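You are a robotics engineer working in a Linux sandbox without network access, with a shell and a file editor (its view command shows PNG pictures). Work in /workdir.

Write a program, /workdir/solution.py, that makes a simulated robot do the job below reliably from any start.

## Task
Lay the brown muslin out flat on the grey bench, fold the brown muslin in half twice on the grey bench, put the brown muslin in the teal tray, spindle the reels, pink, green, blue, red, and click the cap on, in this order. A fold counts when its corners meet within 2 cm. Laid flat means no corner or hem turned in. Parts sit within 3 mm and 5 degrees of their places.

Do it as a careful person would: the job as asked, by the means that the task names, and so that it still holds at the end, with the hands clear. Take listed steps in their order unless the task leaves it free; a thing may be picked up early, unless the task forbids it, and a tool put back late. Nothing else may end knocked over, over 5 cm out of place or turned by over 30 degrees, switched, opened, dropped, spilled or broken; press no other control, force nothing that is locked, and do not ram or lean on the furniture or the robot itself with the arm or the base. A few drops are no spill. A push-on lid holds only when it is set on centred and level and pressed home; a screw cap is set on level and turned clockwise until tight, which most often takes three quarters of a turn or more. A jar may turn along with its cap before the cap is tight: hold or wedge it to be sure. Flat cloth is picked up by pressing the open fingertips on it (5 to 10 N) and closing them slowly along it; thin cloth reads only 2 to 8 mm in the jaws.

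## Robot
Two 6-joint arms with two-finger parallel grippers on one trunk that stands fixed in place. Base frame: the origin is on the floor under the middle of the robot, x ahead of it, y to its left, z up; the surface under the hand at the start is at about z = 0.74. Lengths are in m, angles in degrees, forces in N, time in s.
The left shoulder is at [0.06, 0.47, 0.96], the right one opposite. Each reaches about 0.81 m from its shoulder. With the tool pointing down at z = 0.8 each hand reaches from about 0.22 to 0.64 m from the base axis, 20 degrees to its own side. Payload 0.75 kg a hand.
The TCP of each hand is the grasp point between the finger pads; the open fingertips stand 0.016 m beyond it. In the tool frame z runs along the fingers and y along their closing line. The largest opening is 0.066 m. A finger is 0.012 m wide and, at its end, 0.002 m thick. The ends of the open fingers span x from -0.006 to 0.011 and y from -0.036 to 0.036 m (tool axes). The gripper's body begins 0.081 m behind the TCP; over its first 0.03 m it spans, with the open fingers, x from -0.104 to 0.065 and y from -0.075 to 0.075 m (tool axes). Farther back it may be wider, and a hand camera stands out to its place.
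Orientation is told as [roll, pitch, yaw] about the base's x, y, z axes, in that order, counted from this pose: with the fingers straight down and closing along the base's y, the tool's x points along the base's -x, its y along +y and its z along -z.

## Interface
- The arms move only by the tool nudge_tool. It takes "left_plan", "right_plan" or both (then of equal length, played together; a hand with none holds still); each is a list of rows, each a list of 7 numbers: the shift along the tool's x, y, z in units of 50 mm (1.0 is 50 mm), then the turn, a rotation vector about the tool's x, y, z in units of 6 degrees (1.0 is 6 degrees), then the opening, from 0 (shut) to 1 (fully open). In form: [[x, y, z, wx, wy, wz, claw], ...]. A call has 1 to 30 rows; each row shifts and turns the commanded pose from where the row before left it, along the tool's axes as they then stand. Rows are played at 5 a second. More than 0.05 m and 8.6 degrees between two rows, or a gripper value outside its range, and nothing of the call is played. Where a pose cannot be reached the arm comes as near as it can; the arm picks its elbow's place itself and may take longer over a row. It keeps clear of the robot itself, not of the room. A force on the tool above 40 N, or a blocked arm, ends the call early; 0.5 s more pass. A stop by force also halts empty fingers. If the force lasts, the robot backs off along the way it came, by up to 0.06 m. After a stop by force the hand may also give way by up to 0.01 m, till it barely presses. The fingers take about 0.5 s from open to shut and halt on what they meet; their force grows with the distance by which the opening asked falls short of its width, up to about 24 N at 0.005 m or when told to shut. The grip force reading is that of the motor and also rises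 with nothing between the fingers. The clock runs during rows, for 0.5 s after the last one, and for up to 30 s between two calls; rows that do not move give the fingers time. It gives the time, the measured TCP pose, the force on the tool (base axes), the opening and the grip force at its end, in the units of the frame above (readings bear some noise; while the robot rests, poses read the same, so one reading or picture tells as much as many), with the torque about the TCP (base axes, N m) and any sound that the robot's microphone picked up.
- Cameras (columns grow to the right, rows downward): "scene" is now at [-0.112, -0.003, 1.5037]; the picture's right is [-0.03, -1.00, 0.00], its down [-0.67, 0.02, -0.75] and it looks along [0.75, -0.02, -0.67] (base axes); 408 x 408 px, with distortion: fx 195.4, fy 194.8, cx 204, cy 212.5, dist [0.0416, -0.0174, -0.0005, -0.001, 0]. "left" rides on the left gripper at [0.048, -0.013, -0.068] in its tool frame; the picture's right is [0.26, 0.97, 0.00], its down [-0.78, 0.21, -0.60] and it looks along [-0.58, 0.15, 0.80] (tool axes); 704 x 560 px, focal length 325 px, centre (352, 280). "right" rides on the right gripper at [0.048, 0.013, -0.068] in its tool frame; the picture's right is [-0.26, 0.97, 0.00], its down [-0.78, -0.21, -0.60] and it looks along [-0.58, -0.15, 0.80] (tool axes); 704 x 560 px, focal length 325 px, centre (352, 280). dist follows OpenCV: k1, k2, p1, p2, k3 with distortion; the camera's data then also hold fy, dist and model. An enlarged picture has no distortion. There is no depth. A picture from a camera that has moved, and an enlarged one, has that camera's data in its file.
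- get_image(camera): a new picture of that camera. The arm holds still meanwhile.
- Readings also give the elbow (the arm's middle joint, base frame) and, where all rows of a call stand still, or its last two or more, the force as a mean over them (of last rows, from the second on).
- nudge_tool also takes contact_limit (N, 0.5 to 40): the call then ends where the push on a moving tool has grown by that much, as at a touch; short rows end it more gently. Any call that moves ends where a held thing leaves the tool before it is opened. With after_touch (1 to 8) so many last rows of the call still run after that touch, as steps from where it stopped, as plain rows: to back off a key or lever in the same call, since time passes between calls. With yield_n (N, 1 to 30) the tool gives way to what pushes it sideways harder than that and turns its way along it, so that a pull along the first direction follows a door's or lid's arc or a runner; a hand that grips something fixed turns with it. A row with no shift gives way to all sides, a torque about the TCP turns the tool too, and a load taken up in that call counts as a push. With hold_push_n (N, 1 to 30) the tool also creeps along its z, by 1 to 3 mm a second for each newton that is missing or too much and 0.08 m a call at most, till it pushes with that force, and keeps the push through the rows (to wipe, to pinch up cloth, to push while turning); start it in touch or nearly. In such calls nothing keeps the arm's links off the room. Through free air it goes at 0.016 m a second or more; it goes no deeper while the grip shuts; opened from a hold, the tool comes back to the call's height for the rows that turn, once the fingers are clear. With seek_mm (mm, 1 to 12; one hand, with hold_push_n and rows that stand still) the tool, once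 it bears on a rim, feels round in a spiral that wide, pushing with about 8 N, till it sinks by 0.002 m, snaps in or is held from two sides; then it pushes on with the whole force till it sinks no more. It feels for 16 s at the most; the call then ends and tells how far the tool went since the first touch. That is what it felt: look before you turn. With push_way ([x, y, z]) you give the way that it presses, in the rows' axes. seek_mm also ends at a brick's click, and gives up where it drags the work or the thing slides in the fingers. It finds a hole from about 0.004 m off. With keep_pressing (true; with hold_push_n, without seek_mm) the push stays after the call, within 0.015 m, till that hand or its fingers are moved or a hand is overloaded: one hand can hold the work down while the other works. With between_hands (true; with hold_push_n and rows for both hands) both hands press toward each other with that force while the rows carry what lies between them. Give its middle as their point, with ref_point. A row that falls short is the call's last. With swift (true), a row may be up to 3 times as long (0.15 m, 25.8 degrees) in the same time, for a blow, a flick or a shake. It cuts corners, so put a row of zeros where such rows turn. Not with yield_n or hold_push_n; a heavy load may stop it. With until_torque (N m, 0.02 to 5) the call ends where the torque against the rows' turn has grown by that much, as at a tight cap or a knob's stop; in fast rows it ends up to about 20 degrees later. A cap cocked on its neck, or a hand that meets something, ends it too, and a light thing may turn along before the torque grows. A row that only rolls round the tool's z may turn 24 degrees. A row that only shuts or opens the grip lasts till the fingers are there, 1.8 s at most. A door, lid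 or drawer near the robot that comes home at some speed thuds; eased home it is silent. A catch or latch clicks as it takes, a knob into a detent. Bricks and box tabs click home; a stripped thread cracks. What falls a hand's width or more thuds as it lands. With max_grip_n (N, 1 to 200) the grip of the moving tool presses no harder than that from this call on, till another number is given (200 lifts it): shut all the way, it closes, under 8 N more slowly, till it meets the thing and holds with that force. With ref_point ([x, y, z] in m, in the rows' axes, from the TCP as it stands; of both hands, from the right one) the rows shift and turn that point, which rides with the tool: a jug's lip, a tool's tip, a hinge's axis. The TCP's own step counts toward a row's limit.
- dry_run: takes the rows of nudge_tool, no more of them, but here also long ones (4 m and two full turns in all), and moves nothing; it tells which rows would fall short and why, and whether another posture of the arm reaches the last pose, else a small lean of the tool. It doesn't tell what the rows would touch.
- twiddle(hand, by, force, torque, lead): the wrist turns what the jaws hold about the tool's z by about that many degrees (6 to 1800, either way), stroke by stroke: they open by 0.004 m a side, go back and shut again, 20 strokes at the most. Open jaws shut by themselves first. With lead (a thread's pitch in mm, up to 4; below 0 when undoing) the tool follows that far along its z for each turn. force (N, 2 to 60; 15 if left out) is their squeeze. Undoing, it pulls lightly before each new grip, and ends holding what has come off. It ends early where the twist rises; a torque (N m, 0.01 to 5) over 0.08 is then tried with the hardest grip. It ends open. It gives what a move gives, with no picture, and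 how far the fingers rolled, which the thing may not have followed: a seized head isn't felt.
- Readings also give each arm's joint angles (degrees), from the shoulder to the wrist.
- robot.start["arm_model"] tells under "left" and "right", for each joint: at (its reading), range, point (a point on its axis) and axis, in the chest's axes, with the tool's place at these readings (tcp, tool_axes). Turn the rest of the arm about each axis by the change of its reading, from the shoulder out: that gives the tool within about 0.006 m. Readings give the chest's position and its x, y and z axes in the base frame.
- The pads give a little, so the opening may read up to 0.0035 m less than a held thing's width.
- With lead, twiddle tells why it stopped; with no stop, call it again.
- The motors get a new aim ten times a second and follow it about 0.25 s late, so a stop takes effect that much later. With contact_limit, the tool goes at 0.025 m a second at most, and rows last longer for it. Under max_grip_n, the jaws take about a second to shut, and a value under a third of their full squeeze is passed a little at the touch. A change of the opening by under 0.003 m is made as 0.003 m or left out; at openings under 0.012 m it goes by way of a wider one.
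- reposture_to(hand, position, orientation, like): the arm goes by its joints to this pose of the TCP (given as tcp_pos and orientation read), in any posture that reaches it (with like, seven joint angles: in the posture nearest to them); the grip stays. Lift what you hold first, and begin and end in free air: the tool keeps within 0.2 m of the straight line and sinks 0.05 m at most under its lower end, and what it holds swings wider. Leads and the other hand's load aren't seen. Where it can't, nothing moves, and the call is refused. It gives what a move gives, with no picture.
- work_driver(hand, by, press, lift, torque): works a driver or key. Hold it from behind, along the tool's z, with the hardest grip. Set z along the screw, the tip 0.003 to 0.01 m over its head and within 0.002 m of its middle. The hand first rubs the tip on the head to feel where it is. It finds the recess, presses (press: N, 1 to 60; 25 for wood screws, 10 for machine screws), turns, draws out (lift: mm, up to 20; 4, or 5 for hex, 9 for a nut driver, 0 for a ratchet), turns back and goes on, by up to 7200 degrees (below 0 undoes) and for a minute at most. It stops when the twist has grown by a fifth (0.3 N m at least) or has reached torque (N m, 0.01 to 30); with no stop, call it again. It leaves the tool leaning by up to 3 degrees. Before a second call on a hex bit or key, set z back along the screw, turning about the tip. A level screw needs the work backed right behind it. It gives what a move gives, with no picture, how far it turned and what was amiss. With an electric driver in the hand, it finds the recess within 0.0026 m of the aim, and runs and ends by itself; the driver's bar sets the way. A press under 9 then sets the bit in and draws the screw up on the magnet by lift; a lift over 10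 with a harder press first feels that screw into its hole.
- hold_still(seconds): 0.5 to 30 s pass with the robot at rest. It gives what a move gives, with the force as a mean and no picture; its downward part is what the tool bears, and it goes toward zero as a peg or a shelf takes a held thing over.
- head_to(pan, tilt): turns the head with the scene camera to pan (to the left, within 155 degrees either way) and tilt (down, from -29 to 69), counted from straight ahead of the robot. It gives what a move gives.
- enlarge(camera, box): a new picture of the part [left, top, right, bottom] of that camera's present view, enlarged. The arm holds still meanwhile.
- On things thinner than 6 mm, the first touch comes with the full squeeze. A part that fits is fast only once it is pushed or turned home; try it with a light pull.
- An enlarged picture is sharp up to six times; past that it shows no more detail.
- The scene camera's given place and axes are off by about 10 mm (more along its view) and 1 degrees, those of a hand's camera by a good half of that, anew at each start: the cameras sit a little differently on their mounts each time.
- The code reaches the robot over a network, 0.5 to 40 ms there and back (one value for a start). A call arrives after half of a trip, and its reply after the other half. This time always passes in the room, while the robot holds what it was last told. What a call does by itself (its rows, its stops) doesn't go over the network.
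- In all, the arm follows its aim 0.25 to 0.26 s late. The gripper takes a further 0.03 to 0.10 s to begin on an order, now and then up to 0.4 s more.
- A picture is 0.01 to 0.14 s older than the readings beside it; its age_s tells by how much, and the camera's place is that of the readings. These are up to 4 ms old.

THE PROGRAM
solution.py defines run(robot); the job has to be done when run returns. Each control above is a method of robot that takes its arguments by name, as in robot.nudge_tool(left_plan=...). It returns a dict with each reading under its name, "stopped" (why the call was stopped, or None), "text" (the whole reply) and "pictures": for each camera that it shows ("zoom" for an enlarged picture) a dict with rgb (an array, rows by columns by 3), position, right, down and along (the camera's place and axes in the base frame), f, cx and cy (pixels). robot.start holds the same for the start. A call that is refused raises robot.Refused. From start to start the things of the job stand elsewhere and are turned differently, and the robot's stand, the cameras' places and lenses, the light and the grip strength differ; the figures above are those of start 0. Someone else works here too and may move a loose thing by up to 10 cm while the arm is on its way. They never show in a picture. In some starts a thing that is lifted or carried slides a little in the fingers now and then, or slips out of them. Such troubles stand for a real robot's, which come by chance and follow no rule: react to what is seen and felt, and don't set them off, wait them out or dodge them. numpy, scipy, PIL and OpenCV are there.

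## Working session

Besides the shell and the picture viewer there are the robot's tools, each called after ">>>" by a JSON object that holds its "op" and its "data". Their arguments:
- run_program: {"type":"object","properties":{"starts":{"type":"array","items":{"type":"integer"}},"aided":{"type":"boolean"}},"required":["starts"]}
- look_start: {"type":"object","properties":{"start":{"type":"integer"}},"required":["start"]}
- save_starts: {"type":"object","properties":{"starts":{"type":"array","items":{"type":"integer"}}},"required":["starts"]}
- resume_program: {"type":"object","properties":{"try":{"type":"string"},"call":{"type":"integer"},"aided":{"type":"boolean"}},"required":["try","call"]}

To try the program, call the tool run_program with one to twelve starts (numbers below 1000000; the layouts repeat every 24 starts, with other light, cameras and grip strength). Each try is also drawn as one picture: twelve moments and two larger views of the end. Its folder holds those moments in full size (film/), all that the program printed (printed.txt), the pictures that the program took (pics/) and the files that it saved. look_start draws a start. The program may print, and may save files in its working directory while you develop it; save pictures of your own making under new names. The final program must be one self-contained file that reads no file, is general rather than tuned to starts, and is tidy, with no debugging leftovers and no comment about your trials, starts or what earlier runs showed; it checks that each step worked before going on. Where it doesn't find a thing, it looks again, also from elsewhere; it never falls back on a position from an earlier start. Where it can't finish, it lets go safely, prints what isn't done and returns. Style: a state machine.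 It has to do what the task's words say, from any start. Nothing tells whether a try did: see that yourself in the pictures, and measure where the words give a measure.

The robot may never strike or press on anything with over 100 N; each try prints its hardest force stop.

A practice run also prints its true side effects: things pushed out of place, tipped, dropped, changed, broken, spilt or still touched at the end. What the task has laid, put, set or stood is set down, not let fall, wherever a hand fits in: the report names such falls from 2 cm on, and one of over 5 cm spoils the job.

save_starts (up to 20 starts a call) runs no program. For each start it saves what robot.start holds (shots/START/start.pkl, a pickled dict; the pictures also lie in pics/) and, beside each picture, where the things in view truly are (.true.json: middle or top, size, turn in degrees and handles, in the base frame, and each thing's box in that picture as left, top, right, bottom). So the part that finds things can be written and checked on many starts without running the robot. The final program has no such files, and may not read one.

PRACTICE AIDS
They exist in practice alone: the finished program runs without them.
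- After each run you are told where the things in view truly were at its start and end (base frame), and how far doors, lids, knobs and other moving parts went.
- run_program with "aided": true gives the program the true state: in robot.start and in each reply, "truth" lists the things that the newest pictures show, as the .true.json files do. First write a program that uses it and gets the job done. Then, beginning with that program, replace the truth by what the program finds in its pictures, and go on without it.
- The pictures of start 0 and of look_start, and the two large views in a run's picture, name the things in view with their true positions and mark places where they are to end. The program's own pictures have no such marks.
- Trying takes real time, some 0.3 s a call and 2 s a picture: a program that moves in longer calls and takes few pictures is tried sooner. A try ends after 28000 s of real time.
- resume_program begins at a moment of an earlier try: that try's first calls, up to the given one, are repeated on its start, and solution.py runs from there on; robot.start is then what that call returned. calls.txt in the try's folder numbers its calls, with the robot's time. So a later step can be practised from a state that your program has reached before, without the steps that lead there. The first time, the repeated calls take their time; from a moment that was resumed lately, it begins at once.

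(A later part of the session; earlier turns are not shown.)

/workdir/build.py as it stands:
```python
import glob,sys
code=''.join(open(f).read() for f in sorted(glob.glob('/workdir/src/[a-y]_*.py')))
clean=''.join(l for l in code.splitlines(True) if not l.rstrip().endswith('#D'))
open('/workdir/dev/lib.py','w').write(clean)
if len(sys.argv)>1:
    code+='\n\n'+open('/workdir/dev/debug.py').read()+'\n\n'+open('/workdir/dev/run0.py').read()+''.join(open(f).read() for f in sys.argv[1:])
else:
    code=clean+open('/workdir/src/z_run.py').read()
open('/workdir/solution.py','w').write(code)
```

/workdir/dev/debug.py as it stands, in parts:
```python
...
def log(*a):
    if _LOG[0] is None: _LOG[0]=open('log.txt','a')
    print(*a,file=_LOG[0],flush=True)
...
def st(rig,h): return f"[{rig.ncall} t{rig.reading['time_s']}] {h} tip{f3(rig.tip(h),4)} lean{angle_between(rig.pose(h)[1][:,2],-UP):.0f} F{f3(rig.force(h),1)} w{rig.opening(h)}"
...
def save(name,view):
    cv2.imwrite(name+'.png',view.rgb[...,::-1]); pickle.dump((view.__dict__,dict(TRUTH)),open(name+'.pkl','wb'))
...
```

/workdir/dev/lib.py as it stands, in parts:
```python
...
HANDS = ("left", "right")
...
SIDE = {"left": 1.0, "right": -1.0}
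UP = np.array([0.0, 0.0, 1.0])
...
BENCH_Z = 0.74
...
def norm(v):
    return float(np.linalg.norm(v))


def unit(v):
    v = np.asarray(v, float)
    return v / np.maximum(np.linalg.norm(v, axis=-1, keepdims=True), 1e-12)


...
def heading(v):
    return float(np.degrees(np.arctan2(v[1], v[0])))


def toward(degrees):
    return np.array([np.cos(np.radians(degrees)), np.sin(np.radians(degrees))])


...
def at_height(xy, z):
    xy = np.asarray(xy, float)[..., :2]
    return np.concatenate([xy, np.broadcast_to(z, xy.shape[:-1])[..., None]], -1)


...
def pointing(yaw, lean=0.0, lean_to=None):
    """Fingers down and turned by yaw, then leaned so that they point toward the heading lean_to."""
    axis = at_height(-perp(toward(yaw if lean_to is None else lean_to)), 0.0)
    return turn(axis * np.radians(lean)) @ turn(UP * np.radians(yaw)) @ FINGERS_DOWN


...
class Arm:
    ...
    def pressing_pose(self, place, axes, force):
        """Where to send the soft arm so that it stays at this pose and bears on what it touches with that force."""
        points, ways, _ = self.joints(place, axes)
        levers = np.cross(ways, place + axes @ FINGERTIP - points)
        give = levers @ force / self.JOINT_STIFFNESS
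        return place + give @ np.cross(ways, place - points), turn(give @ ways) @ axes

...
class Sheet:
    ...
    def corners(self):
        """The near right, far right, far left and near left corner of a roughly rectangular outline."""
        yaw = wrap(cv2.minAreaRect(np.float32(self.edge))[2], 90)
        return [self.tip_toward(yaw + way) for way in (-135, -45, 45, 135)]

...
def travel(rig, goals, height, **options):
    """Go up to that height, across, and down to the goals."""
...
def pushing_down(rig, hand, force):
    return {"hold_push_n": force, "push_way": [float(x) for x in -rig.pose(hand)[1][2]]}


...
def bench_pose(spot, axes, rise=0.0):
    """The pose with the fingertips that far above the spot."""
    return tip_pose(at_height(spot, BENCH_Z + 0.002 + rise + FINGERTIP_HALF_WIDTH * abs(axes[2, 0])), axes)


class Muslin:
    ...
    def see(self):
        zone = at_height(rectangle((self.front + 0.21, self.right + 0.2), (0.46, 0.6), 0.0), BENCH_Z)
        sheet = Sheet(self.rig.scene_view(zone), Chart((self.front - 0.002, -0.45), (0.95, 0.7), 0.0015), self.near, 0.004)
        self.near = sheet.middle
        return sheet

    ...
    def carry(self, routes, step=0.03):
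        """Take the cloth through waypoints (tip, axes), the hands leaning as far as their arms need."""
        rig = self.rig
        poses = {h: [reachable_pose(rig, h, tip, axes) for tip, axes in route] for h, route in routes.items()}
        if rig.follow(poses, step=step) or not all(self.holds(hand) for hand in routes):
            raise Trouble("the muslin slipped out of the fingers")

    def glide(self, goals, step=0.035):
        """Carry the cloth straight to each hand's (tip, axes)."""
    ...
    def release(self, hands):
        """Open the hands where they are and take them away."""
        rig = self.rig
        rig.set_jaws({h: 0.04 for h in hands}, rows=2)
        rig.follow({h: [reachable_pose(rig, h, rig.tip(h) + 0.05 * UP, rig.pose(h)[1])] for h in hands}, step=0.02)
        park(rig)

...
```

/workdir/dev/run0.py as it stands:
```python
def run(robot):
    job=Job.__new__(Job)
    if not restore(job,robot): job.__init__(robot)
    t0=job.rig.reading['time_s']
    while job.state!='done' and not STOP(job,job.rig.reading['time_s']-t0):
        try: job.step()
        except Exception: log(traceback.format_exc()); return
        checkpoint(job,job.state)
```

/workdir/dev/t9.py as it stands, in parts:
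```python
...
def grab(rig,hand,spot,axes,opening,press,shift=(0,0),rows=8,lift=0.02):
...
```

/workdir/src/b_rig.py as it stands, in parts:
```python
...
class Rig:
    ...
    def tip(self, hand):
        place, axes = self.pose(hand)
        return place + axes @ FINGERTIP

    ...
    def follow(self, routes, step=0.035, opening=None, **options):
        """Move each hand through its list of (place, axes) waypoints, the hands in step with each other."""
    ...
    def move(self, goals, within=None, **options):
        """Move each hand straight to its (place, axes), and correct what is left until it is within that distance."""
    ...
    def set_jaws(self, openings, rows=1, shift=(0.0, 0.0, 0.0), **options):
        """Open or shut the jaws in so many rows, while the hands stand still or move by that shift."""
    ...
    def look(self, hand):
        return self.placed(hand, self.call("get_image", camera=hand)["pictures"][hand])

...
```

View /workdir/view/a.png

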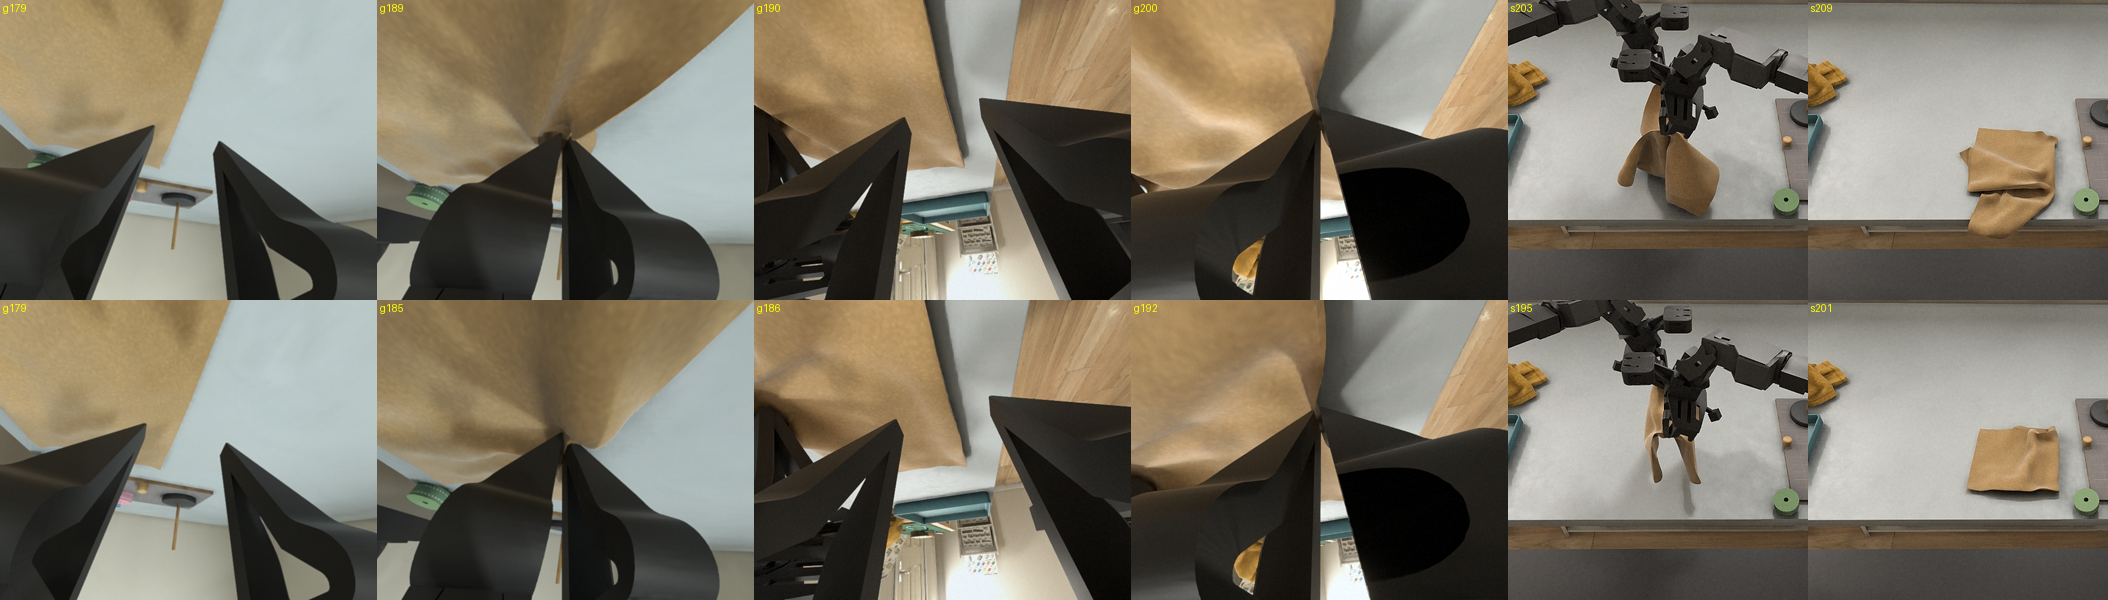

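```bash
cd /workdir && cat > dev/t10.py <<'E'
exec(open('/workdir/dev/t9.py').read())
RAMP=((0.25,0.185),(0.2,0.158),(0.12,0.115),(0.05,0.055),(0.02,0.025),(0,0.016))
def fold2(kind,opening=0.044,press=7):
  def go(job):
    m,rig=job.muslin,job.rig; nr,fr,fl,nl=[t.corner for t in m.see().corners()]
    p={'left':(fr+fl)/2,'right':(nr+nl)/2}; across=unit(p['left']-p['right']); yaw=heading(across)
    axes={'left':pointing(yaw),'right':pointing(yaw,35)}; spots={h:p[h]-SIDE[h]*0.014*across for h in HANDS}; shift=(0,0); way=toward(-90); y=m.right+0.02
    if kind=='scoop':
        axes['left']=pointing(yaw-90,35); opening=0.052; spots['left']=p['left']-0.014*across; shift=-across*0.013; way=toward(90); y=0.15
    travel(rig,{h:bench_pose(spots[h],axes[h],0.05) for h in HANDS},0.88,opening={'left':opening,'right':0.044},step=0.045)
    if kind=='peel':
        a=p['left']-0.012*across; b=a-0.032*across; h='left'
        rig.move({h:bench_pose(a,axes[h],0.012)},within=0.002)
        rig.follow({h:[bench_pose(a,axes[h]),rig.arms[h].pressing_pose(*bench_pose(a,axes[h]),-3*UP)]},step=0.008,pressing=True)
        rig.set_jaws({h:opening},rows=2,**pushing_down(rig,h,3)); rig.set_jaws({h:opening},rows=6,shift=at_height(b-a,0),**pushing_down(rig,h,3)); log(st(rig,h))
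        rig.follow({h:[bench_pose(b,axes[h],0.015),bench_pose(a,axes[h],0.04)]},step=0.015); save(f'g{rig.ncall:03d}',rig.look(h)); spots[h]=p[h]-0.011*across
    grab(rig,'left',spots['left'],axes['left'],opening,press,shift,rows=12,lift=0.012); grab(rig,'right',spots['right'],axes['right'],0.044,7,rows=10,lift=0.012)
    span=norm(rig.tip('left')-rig.tip('right'))+0.002; mid=(rig.tip('left')+rig.tip('right'))[:2]/2
    m.glide({h:(at_height(mid+SIDE[h]*span/2*across,BENCH_Z+0.195),axes[h]) for h in HANDS},step=0.02); m.see()
    end=np.array([m.front+0.13,y])
    routes={h:[(at_height(end+SIDE[h]*span/2*across-back*way,BENCH_Z+up),axes[h]) for back,up in RAMP] for h in HANDS}
    m.glide({h:r[0] for h,r in routes.items()},step=0.025); m.carry({h:r[1:] for h,r in routes.items()},step=0.015)
    m.release(HANDS); m.see()
  return go
EXPERIMENTS=[fold2('pinch',0.062,4),fold2('pinch',0.062,13),fold2('peel'),fold2('scoop')]
E
python build.py dev/t10.py; rm -f dev/exp/*
```

```text
(no output)
```

>>> {"op": "resume_program", "data": {"try": "030_start14", "call": 177, "aided": true}}

```text
start 14: the program ran to its end; ended at 286 s after 1 calls; force stops 0; side effects: ck tray was pushed out of place; picture: runs/034_start14/film.png
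truly, at the start (base frame, m): brown muslin middle [0.536, 0.073, 0.763], its own corners [[0.502, 0.062, 0.741], [0.557, -0.037, 0.756], [0.5, 0.121, 0.789], [0.489, 0.205, 0.746]], 18% lying open; grey bench top [0.68, 0.035, 0.74], turned -90.0 degrees; tray top [0.434, 0.324, 0.745], turned -90.0 degrees; pink lace reel middle [0.422, -0.282, 0.76], turned -176.0 degrees; green lace reel middle [0.311, -0.159, 0.756], turned -144.0 degrees; blue lace reel middle [0.392, -0.385, 0.756], turned -86.0 degrees; red lace reel middle [0.314, -0.298, 0.758], turned -81.0 degrees; wooden end cap middle [0.47, -0.183, 0.757], turned -60.0 degrees; small project board middle [0.47, -0.27, 0.744], turned -90.0 degrees; reel spindle middle [0.56, -0.245, 0.805], turned -90.0 degrees; teal tray middle [0.434, 0.324, 0.755], turned -90.0 degrees
truly, at the end (base frame, m): brown muslin middle [0.409, 0.084, 0.742], its own corners [[0.49, -0.09, 0.745], [0.493, -0.095, 0.748], [0.494, 0.262, 0.741], [0.487, 0.265, 0.741]], 50% lying open; grey bench top [0.68, 0.035, 0.74], turned -90.0 degrees; tray top [0.418, 0.573, 0.745], turned -89.0 degrees; pink lace reel middle [0.422, -0.282, 0.76], turned -176.0 degrees; green lace reel middle [0.311, -0.159, 0.756], turned -144.0 degrees; blue lace reel middle [0.392, -0.385, 0.756], turned -86.0 degrees; red lace reel middle [0.314, -0.298, 0.758], turned -81.0 degrees; wooden end cap middle [0.47, -0.183, 0.757], turned -60.0 degrees; teal tray middle [0.418, 0.573, 0.755], turned -89.0 degrees; small project board middle [0.47, -0.27, 0.744], turned -90.0 degrees; reel spindle middle [0.56, -0.245, 0.805], turned -90.0 degrees; yellow t-shirt middle [0.643, 0.549, 0.772], its own corners (two of the hem, then the upper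 outer ends) [[0.564, 0.545, 0.741], [0.636, 0.553, 0.741], [0.692, 0.451, 0.741], [0.588, 0.626, 0.741]], the middle of its top edge [0.727, 0.527, 0.745], 20% lying open
```

>>> {"op": "resume_program", "data": {"try": "030_start14", "call": 177, "aided": true}}

```text
start 14: the program ran to its end; ended at 286 s after 1 calls; force stops 0; side effects: ck tray was pushed out of place; picture: runs/035_start14/film.png
truly, at the start (base frame, m): brown muslin middle [0.536, 0.073, 0.763], its own corners [[0.502, 0.062, 0.741], [0.557, -0.037, 0.756], [0.5, 0.121, 0.789], [0.489, 0.205, 0.746]], 18% lying open; grey bench top [0.68, 0.035, 0.74], turned -90.0 degrees; tray top [0.434, 0.324, 0.745], turned -90.0 degrees; pink lace reel middle [0.422, -0.282, 0.76], turned -176.0 degrees; green lace reel middle [0.311, -0.159, 0.756], turned -144.0 degrees; blue lace reel middle [0.392, -0.385, 0.756], turned -86.0 degrees; red lace reel middle [0.314, -0.298, 0.758], turned -81.0 degrees; wooden end cap middle [0.47, -0.183, 0.757], turned -60.0 degrees; small project board middle [0.47, -0.27, 0.744], turned -90.0 degrees; reel spindle middle [0.56, -0.245, 0.805], turned -90.0 degrees; teal tray middle [0.434, 0.324, 0.755], turned -90.0 degrees
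truly, at the end (base frame, m): brown muslin middle [0.409, 0.084, 0.742], its own corners [[0.49, -0.09, 0.745], [0.493, -0.095, 0.748], [0.494, 0.262, 0.741], [0.487, 0.265, 0.741]], 50% lying open; grey bench top [0.68, 0.035, 0.74], turned -90.0 degrees; tray top [0.418, 0.573, 0.745], turned -89.0 degrees; pink lace reel middle [0.422, -0.282, 0.76], turned -176.0 degrees; green lace reel middle [0.311, -0.159, 0.756], turned -144.0 degrees; blue lace reel middle [0.392, -0.385, 0.756], turned -86.0 degrees; red lace reel middle [0.314, -0.298, 0.758], turned -81.0 degrees; wooden end cap middle [0.47, -0.183, 0.757], turned -60.0 degrees; teal tray middle [0.418, 0.573, 0.755], turned -89.0 degrees; small project board middle [0.47, -0.27, 0.744], turned -90.0 degrees; reel spindle middle [0.56, -0.245, 0.805], turned -90.0 degrees; yellow t-shirt middle [0.643, 0.549, 0.772], its own corners (two of the hem, then the upper outer ends) [[0.564, 0.545, 0.741], [0.636, 0.553, 0.741], [0.692, 0.451, 0.741], [0.588, 0.626, 0.741]], the middle of its top edge [0.727, 0.527, 0.745], 20% lying open
```

>>> {"op": "resume_program", "data": {"try": "030_start14", "call": 177, "aided": true}}

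```text
start 14: the program ran to its end; ended at 286 s after 1 calls; force stops 0; side effects: ck tray was pushed out of place; picture: runs/036_start14/film.png
truly, at the start (base frame, m): brown muslin middle [0.536, 0.073, 0.763], its own corners [[0.502, 0.062, 0.741], [0.557, -0.037, 0.756], [0.5, 0.121, 0.789], [0.489, 0.205, 0.746]], 18% lying open; grey bench top [0.68, 0.035, 0.74], turned -90.0 degrees; tray top [0.434, 0.324, 0.745], turned -90.0 degrees; pink lace reel middle [0.422, -0.282, 0.76], turned -176.0 degrees; green lace reel middle [0.311, -0.159, 0.756], turned -144.0 degrees; blue lace reel middle [0.392, -0.385, 0.756], turned -86.0 degrees; red lace reel middle [0.314, -0.298, 0.758], turned -81.0 degrees; wooden end cap middle [0.47, -0.183, 0.757], turned -60.0 degrees; small project board middle [0.47, -0.27, 0.744], turned -90.0 degrees; reel spindle middle [0.56, -0.245, 0.805], turned -90.0 degrees; teal tray middle [0.434, 0.324, 0.755], turned -90.0 degrees
truly, at the end (base frame, m): brown muslin middle [0.409, 0.084, 0.742], its own corners [[0.49, -0.09, 0.745], [0.493, -0.095, 0.748], [0.494, 0.262, 0.741], [0.487, 0.265, 0.741]], 50% lying open; grey bench top [0.68, 0.035, 0.74], turned -90.0 degrees; tray top [0.418, 0.573, 0.745], turned -89.0 degrees; pink lace reel middle [0.422, -0.282, 0.76], turned -176.0 degrees; green lace reel middle [0.311, -0.159, 0.756], turned -144.0 degrees; blue lace reel middle [0.392, -0.385, 0.756], turned -86.0 degrees; red lace reel middle [0.314, -0.298, 0.758], turned -81.0 degrees; wooden end cap middle [0.47, -0.183, 0.757], turned -60.0 degrees; teal tray middle [0.418, 0.573, 0.755], turned -89.0 degrees; small project board middle [0.47, -0.27, 0.744], turned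 -90.0 degrees; reel spindle middle [0.56, -0.245, 0.805], turned -90.0 degrees; yellow t-shirt middle [0.643, 0.549, 0.772], its own corners (two of the hem, then the upper outer ends) [[0.564, 0.545, 0.741], [0.636, 0.553, 0.741], [0.692, 0.451, 0.741], [0.588, 0.626, 0.741]], the middle of its top edge [0.727, 0.527, 0.745], 20% lying open
```

>>> {"op": "resume_program", "data": {"try": "030_start14", "call": 177, "aided": true}}

```text
start 14: the program ran to its end; ended at 330 s after 23 calls; force stops 0; side effects: ck tray was pushed out of place; picture: runs/037_start14/film.png
truly, at the start (base frame, m): brown muslin middle [0.536, 0.073, 0.763], its own corners [[0.502, 0.062, 0.741], [0.557, -0.037, 0.756], [0.5, 0.121, 0.789], [0.489, 0.205, 0.746]], 18% lying open; grey bench top [0.68, 0.035, 0.74], turned -90.0 degrees; tray top [0.434, 0.324, 0.745], turned -90.0 degrees; pink lace reel middle [0.422, -0.282, 0.76], turned -176.0 degrees; green lace reel middle [0.311, -0.159, 0.756], turned -144.0 degrees; blue lace reel middle [0.392, -0.385, 0.756], turned -86.0 degrees; red lace reel middle [0.314, -0.298, 0.758], turned -81.0 degrees; wooden end cap middle [0.47, -0.183, 0.757], turned -60.0 degrees; small project board middle [0.47, -0.27, 0.744], turned -90.0 degrees; reel spindle middle [0.56, -0.245, 0.805], turned -90.0 degrees; teal tray middle [0.434, 0.324, 0.755], turned -90.0 degrees
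truly, at the end (base frame, m): brown muslin middle [0.423, 0.084, 0.746], its own corners [[0.489, -0.004, 0.741], [0.493, -0.027, 0.755], [0.527, 0.044, 0.742], [0.501, 0.015, 0.746]], 28% lying open; grey bench top [0.68, 0.035, 0.74], turned -90.0 degrees; tray top [0.418, 0.573, 0.745], turned -89.0 degrees; pink lace reel middle [0.422, -0.282, 0.76], turned -176.0 degrees; green lace reel middle [0.311, -0.159, 0.756], turned -144.0 degrees; blue lace reel middle [0.392, -0.385, 0.756], turned -86.0 degrees; red lace reel middle [0.314, -0.298, 0.758], turned -81.0 degrees; wooden end cap middle [0.47, -0.183, 0.757], turned -60.0 degrees; teal tray middle [0.418, 0.573, 0.755], turned -89.0 degrees; small project board middle [0.47, -0.27, 0.744], turned -90.0 degrees; reel spindle middle [0.56, -0.245, 0.805], turned -90.0 degrees; yellow t-shirt middle [0.643, 0.549, 0.772], its own corners (two of the hem, then the upper outer ends) [[0.564, 0.545, 0.741], [0.636, 0.553, 0.741], [0.692, 0.451, 0.741], [0.588, 0.626, 0.741]], the middle of its top edge [0.727, 0.527, 0.745], 20% lying open
```

```bash
cd /workdir && for r in 034 035 036 037; do echo "#### $r"; tail -n +5 runs/${r}_start14/log.txt; done; cd runs; ../m 4 330 $(for r in 034 035 036 037; do ls -tr $r*/g*.png | head -2;  ls -tr $r*/s*.png | tail -2; done)
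```

```text
#### 034
Traceback (most recent call last):
  File "<string>", line 9, in run
  File "solution.py", line 1607, in go
    travel(rig,{h:bench_pose(spots[h],axes[h],0.05) for h in HANDS},0.88,opening={'left':opening,'right':0.044},step=0.045)
                                                                                         ^^^^^^^
UnboundLocalError: cannot access local variable 'opening' where it is not associated with a value

== checkpoint 178 spread 285.7
#### 035
Traceback (most recent call last):
  File "<string>", line 9, in run
  File "solution.py", line 1607, in go
    travel(rig,{h:bench_pose(spots[h],axes[h],0.05) for h in HANDS},0.88,opening={'left':opening,'right':0.044},step=0.045)
                                                                                         ^^^^^^^
UnboundLocalError: cannot access local variable 'opening' where it is not associated with a value

== checkpoint 179 spread 285.7
#### 036
Traceback (most recent call last):
  File "<string>", line 9, in run
  File "solution.py", line 1607, in go
    travel(rig,{h:bench_pose(spots[h],axes[h],0.05) for h in HANDS},0.88,opening={'left':opening,'right':0.044},step=0.045)
                                                                                         ^^^^^^^
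UnboundLocalError: cannot access local variable 'opening' where it is not associated with a value

== checkpoint 180 spread 285.7
#### 037
 grab [0.48, 0.087] 0.052 7 
      [186 t294.7] left tip[0.4784, 0.0886, 0.746] lean34 F[0.7, -2.2, 10.8] w0.0518 
      [187 t297.6] left tip[0.4665, 0.0893, 0.7462] lean34 F[5.1, -3.4, 6.9] w0.0098 
      [188 t298.9] left tip[0.4639, 0.0886, 0.751] lean34 F[3.8, -2.3, -2.8] w0.0096
 grab [0.336, 0.084] 0.044 7 
      [192 t302.7] right tip[0.3355, 0.0836, 0.7472] lean34 F[1.5, -0.3, 11.8] w0.044 
      [193 t310.5] right tip[0.3336, 0.0815, 0.7471] lean33 F[-0.7, -2.3, 8.1] w0.0027 
      [194 t311.8] right tip[0.334, 0.0784, 0.7475] lean34 F[0.5, 2.5, -1.4] w0.0027
s197 share 0.03 (0.318,0.073 a17 c2.4 b22.6) (0.454,0.094 a96 c7.7 b5.4) (0.458,0.129 a52 c6.3 b11.9) (0.271,0.120 a11 c4.0 b84.2)
     true [[0.492, 0.079, 0.763], [0.501, 0.067, 0.774], [0.513, 0.125, 0.794], [0.492, 0.09, 0.777]] open 0.1 top 0.939
s203 share 0.27 (0.321,-0.006 a89 c0.8 b2.8) (0.501,-0.024 a84 c0.8 b1.0) (0.511,0.178 a92 c3.1 b4.6) (0.342,0.159 a99 c1.0 b1.9)
     true [[0.49, -0.003, 0.741], [0.494, -0.026, 0.755], [0.528, 0.045, 0.742], [0.502, 0.016, 0.746]] open 0.28 top 0.777
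== checkpoint 203 spread 329.9ls: cannot access '034*/g*.png': No such file or directory
ls: cannot access '035*/g*.png': No such file or directory
ls: cannot access '036*/g*.png': No such file or directory
```

View /workdir/view/a.png

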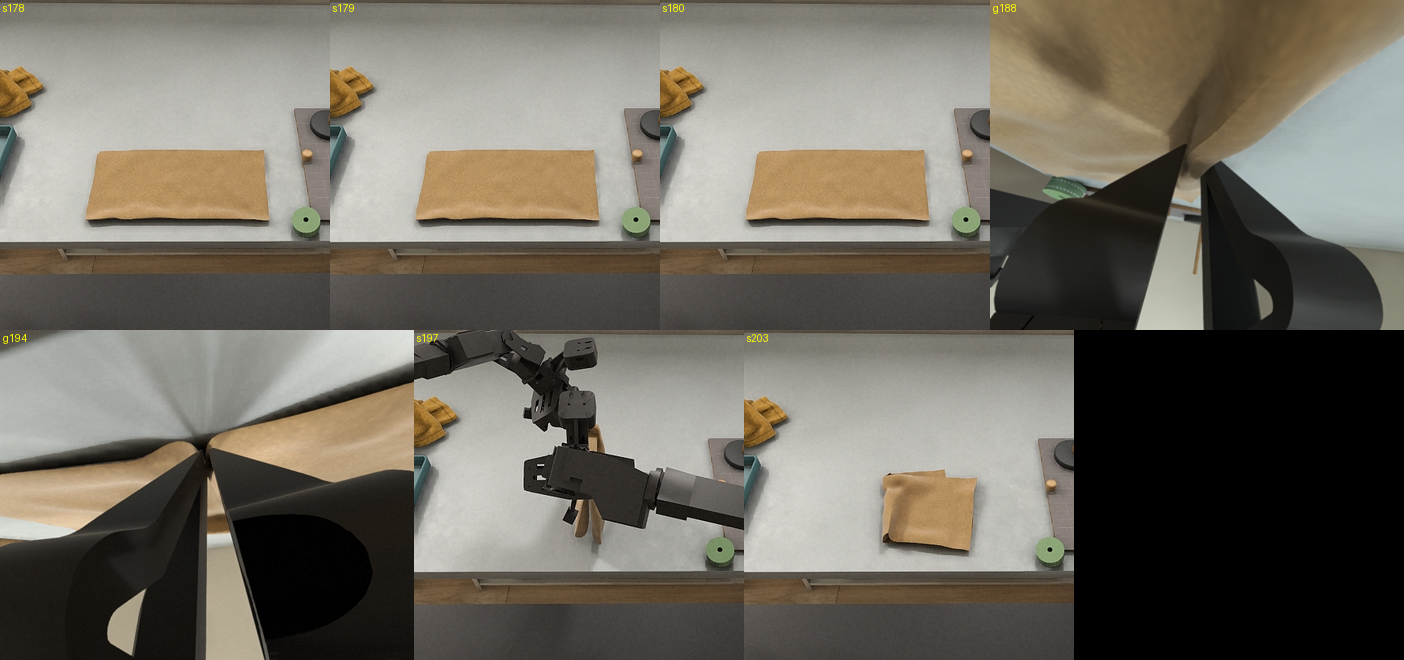

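```bash
cd /workdir && sed -i 's/opening=0.052; //' dev/t10.py && python build.py dev/t10.py; rm -f dev/exp/* runs/03[456]*/ck.txt
```

```text
(no output)
```

>>> {"op": "resume_program", "data": {"try": "030_start14", "call": 177, "aided": true}}

```text
start 14: the program ran to its end; ended at 342 s after 30 calls; force stops 0; side effects: ck tray was pushed out of place; picture: runs/038_start14/film.png
truly, at the start (base frame, m): brown muslin middle [0.536, 0.073, 0.763], its own corners [[0.502, 0.062, 0.741], [0.557, -0.037, 0.756], [0.5, 0.121, 0.789], [0.489, 0.205, 0.746]], 18% lying open; grey bench top [0.68, 0.035, 0.74], turned -90.0 degrees; tray top [0.434, 0.324, 0.745], turned -90.0 degrees; pink lace reel middle [0.422, -0.282, 0.76], turned -176.0 degrees; green lace reel middle [0.311, -0.159, 0.756], turned -144.0 degrees; blue lace reel middle [0.392, -0.385, 0.756], turned -86.0 degrees; red lace reel middle [0.314, -0.298, 0.758], turned -81.0 degrees; wooden end cap middle [0.47, -0.183, 0.757], turned -60.0 degrees; small project board middle [0.47, -0.27, 0.744], turned -90.0 degrees; reel spindle middle [0.56, -0.245, 0.805], turned -90.0 degrees; teal tray middle [0.434, 0.324, 0.755], turned -90.0 degrees
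truly, at the end (base frame, m): brown muslin middle [0.426, -0.018, 0.744], its own corners [[0.52, 0.041, 0.741], [0.508, 0.023, 0.74], [0.526, 0.052, 0.741], [0.503, 0.087, 0.741]], 27% lying open; grey bench top [0.68, 0.035, 0.74], turned -90.0 degrees; tray top [0.418, 0.573, 0.745], turned -89.0 degrees; pink lace reel middle [0.422, -0.282, 0.76], turned -176.0 degrees; green lace reel middle [0.311, -0.159, 0.756], turned -144.0 degrees; blue lace reel middle [0.392, -0.385, 0.756], turned -86.0 degrees; red lace reel middle [0.314, -0.298, 0.758], turned -81.0 degrees; wooden end cap middle [0.47, -0.183, 0.757], turned -60.0 degrees; teal tray middle [0.418, 0.573, 0.755], turned -89.0 degrees; small project board middle [0.47, -0.27, 0.744], turned -90.0 degrees; reel spindle middle [0.56, -0.245, 0.805], turned -90.0 degrees; yellow t-shirt middle [0.643, 0.549, 0.772], its own corners (two of the hem, then the upper outer ends) [[0.564, 0.545, 0.741], [0.636, 0.553, 0.741], [0.692, 0.451, 0.741], [0.588, 0.626, 0.741]], the middle of its top edge [0.727, 0.527, 0.745], 20% lying open
```

>>> {"op": "resume_program", "data": {"try": "030_start14", "call": 177, "aided": true}}

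```text
start 14: the program ran to its end; ended at 333 s after 26 calls; force stops 0; side effects: ck tray was pushed out of place; picture: runs/039_start14/film.png
truly, at the start (base frame, m): brown muslin middle [0.536, 0.073, 0.763], its own corners [[0.502, 0.062, 0.741], [0.557, -0.037, 0.756], [0.5, 0.121, 0.789], [0.489, 0.205, 0.746]], 18% lying open; grey bench top [0.68, 0.035, 0.74], turned -90.0 degrees; tray top [0.434, 0.324, 0.745], turned -90.0 degrees; pink lace reel middle [0.422, -0.282, 0.76], turned -176.0 degrees; green lace reel middle [0.311, -0.159, 0.756], turned -144.0 degrees; blue lace reel middle [0.392, -0.385, 0.756], turned -86.0 degrees; red lace reel middle [0.314, -0.298, 0.758], turned -81.0 degrees; wooden end cap middle [0.47, -0.183, 0.757], turned -60.0 degrees; small project board middle [0.47, -0.27, 0.744], turned -90.0 degrees; reel spindle middle [0.56, -0.245, 0.805], turned -90.0 degrees; teal tray middle [0.434, 0.324, 0.755], turned -90.0 degrees
truly, at the end (base frame, m): brown muslin middle [0.402, 0.007, 0.75], its own corners [[0.421, 0.073, 0.742], [0.514, 0.072, 0.741], [0.518, 0.059, 0.741], [0.422, 0.12, 0.741]], 30% lying open; grey bench top [0.68, 0.035, 0.74], turned -90.0 degrees; tray top [0.418, 0.573, 0.745], turned -89.0 degrees; pink lace reel middle [0.422, -0.282, 0.76], turned -176.0 degrees; green lace reel middle [0.311, -0.159, 0.756], turned -144.0 degrees; blue lace reel middle [0.392, -0.385, 0.756], turned -86.0 degrees; red lace reel middle [0.314, -0.298, 0.758], turned -81.0 degrees; wooden end cap middle [0.47, -0.183, 0.757], turned -60.0 degrees; teal tray middle [0.418, 0.573, 0.755], turned -89.0 degrees; small project board middle [0.47, -0.27, 0.744], turned -90.0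 degrees; reel spindle middle [0.56, -0.245, 0.805], turned -90.0 degrees; yellow t-shirt middle [0.643, 0.549, 0.772], its own corners (two of the hem, then the upper outer ends) [[0.564, 0.545, 0.741], [0.636, 0.553, 0.741], [0.692, 0.451, 0.741], [0.588, 0.626, 0.741]], the middle of its top edge [0.727, 0.527, 0.745], 20% lying open
```

>>> {"op": "resume_program", "data": {"try": "030_start14", "call": 177, "aided": true}}

```text
start 14: the program ran to its end; ended at 340 s after 36 calls; force stops 0; side effects: ck tray was pushed out of place; picture: runs/040_start14/film.png
truly, at the start (base frame, m): brown muslin middle [0.536, 0.073, 0.763], its own corners [[0.502, 0.062, 0.741], [0.557, -0.037, 0.756], [0.5, 0.121, 0.789], [0.489, 0.205, 0.746]], 18% lying open; grey bench top [0.68, 0.035, 0.74], turned -90.0 degrees; tray top [0.434, 0.324, 0.745], turned -90.0 degrees; pink lace reel middle [0.422, -0.282, 0.76], turned -176.0 degrees; green lace reel middle [0.311, -0.159, 0.756], turned -144.0 degrees; blue lace reel middle [0.392, -0.385, 0.756], turned -86.0 degrees; red lace reel middle [0.314, -0.298, 0.758], turned -81.0 degrees; wooden end cap middle [0.47, -0.183, 0.757], turned -60.0 degrees; small project board middle [0.47, -0.27, 0.744], turned -90.0 degrees; reel spindle middle [0.56, -0.245, 0.805], turned -90.0 degrees; teal tray middle [0.434, 0.324, 0.755], turned -90.0 degrees
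truly, at the end (base frame, m): brown muslin middle [0.374, 0.019, 0.745], its own corners [[0.295, 0.092, 0.742], [0.488, 0.031, 0.741], [0.51, 0.064, 0.741], [0.34, 0.16, 0.741]], 35% lying open; grey bench top [0.68, 0.035, 0.74], turned -90.0 degrees; tray top [0.418, 0.573, 0.745], turned -89.0 degrees; pink lace reel middle [0.422, -0.282, 0.76], turned -176.0 degrees; green lace reel middle [0.311, -0.159, 0.756], turned -144.0 degrees; blue lace reel middle [0.392, -0.385, 0.756], turned -86.0 degrees; red lace reel middle [0.314, -0.298, 0.758], turned -81.0 degrees; wooden end cap middle [0.47, -0.183, 0.757], turned -60.0 degrees; teal tray middle [0.418, 0.573, 0.755], turned -89.0 degrees; small project board middle [0.47, -0.27, 0.744], turned -90.0 degrees; reel spindle middle [0.56, -0.245, 0.805], turned -90.0 degrees; yellow t-shirt middle [0.643, 0.549, 0.772], its own corners (two of the hem, then the upper outer ends) [[0.564, 0.545, 0.741], [0.636, 0.553, 0.741], [0.692, 0.451, 0.741], [0.588, 0.626, 0.741]], the middle of its top edge [0.727, 0.527, 0.745], 20% lying open
```

```bash
cd /workdir && for r in 038 039 040; do echo "#### $r"; tail -n +5 runs/${r}_start14/log.txt; done; cd runs; ../m 4 330 $(for r in 038 039 040; do ls -tr $r*/g*.png | head -2;  ls -tr $r*/s*.png | tail -2; done)
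```

```text
#### 038
 grab [0.48, 0.087] 0.062 4 
      [186 t295.6] left tip[0.4817, 0.0859, 0.7439] lean1 F[1.9, -1.3, 8.0] w0.0623 
      [187 t308.1] left tip[0.4806, 0.0838, 0.7437] lean1 F[0.9, -0.5, 8.2] w0.0027 
      [188 t309.3] left tip[0.4777, 0.0866, 0.7442] lean0 F[5.8, -4.9, -1.5] w0.0027
 grab [0.336, 0.084] 0.044 7 
      [196 t315.9] right tip[0.3287, 0.0877, 0.7478] lean33 F[-2.6, -6.5, 6.1] w0.0442 
      [197 t324.2] right tip[0.3312, 0.0899, 0.747] lean33 F[-0.7, -4.4, 8.2] w0.0019 
      [198 t325.5] right tip[0.3342, 0.0879, 0.7506] lean35 F[1.4, 4.7, -2.3] w0.0018
s201 share 0.03 (0.326,0.092 a17 c2.6 b21.3) (0.443,0.086 a114 c4.7 b6.8) (0.479,0.145 a35 c4.5 b35.2) (0.247,0.234 a9 c3.2 b140.0)
     true [[0.488, 0.073, 0.779], [0.492, 0.063, 0.781], [0.498, 0.105, 0.78], [0.474, 0.096, 0.749]] open 0.07 top 0.953
s207 share 0.27 (0.335,-0.081 a105 c0.8 b1.1) (0.516,-0.123 a72 c1.5 b8.4) (0.485,0.086 a132 c5.5 b0.7) (0.345,0.084 a94 c1.2 b3.2)
     true [[0.521, 0.042, 0.741], [0.509, 0.024, 0.74], [0.527, 0.053, 0.741], [0.504, 0.088, 0.741]] open 0.27 top 0.771
== checkpoint 207 spread 342.2
#### 039
 grab [0.48, 0.087] 0.062 13 
      [182 t293.1] left tip[0.4796, 0.0872, 0.7436] lean0 F[-1.7, 1.5, 16.1] w0.0621 
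      [183 t296.9] left tip[0.4777, 0.0874, 0.7437] lean0 F[-1.5, 1.5, 12.7] w0.0089 
      [184 t298.2] left tip[0.4757, 0.0897, 0.7443] lean1 F[3.8, -4.0, -1.7] w0.0083
 grab [0.336, 0.084] 0.044 7 
      [192 t304.7] right tip[0.3291, 0.0853, 0.7473] lean33 F[-2.0, -3.1, 6.7] w0.0442 
      [193 t315.2] right tip[0.3307, 0.0876, 0.7471] lean33 F[0.4, 0.3, 9.2] w0.0032 
      [194 t316.5] right tip[0.3343, 0.0828, 0.7487] lean35 F[1.5, 7.4, -2.4] w0.0032
s197 share 0.06 (0.337,0.046 a89 c4.0 b5.6) (0.464,0.105 a75 c8.1 b13.9) (0.459,0.133 a61 c5.0 b9.7) (0.325,0.102 a102 c3.6 b3.4)
     true [[0.439, 0.088, 0.741], [0.494, 0.064, 0.78], [0.512, 0.097, 0.797], [0.41, 0.137, 0.741]] open 0.09 top 0.957
s203 share 0.28 (0.334,-0.085 a99 c1.1 b4.5) (0.511,-0.104 a85 c3.5 b0.8) (0.516,0.071 a93 c2.9 b4.6) (0.316,0.079 a110 c3.4 b2.9)
     true [[0.422, 0.074, 0.742], [0.515, 0.073, 0.741], [0.519, 0.06, 0.741], [0.423, 0.121, 0.741]] open 0.3 top 0.778
== checkpoint 203 spread 333.2
#### 040
[183 t294.6] left tip[0.4546, 0.0925, 0.7438] lean1 F[5.7, -4.2, 5.3] w0.0441
   STOP 193 stopped in row 11 (left hand): the held thing left the tool; the commanded pose is now the measured one
    stopped at 0.0033
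 grab [0.483, 0.087] 0.044 7 
      [192 t302.2] left tip[0.4814, 0.0874, 0.7434] lean1 F[-6.5, 5.4, 7.0] w0.0441 
      [194 t307.4] left tip[0.4865, 0.0843, 0.7435] lean1 F[-4.2, 4.1, 9.7] w0.0015 
      [195 t308.6] left tip[0.4862, 0.0846, 0.7436] lean1 F[1.6, -1.9, 3.5] w0.0015
 grab [0.336, 0.084] 0.044 7 
      [202 t314.6] right tip[0.3343, 0.0856, 0.7473] lean34 F[3.0, 5.6, 10.9] w0.0438 
      [203 t322.3] right tip[0.3322, 0.0823, 0.7474] lean33 F[2.0, 1.5, 9.3] w0.0027 
      [204 t323.6] right tip[0.3336, 0.0801, 0.7504] lean35 F[1.6, 3.4, -1.3] w0.0019
s207 share 0.1 (0.262,0.052 a59 c6.0 b18.1) (0.355,0.021 a104 c3.2 b0.7) (0.452,0.136 a59 c5.2 b13.2) (0.291,0.146 a55 c6.0 b16.2)
     true [[0.35, 0.017, 0.746], [0.478, 0.053, 0.771], [0.479, 0.09, 0.764], [0.394, 0.147, 0.741]] open 0.13 top 0.943
s213 share 0.33 (0.313,-0.069 a126 c1.4 b0.4) (0.488,-0.106 a84 c1.7 b0.2) (0.508,0.068 a92 c1.1 b3.6) (0.280,0.115 a119 c1.5 b0.9)
     true [[0.296, 0.093, 0.742], [0.489, 0.032, 0.741], [0.511, 0.065, 0.741], [0.341, 0.161, 0.741]] open 0.35 top 0.769
== checkpoint 213 spread 340.0
```

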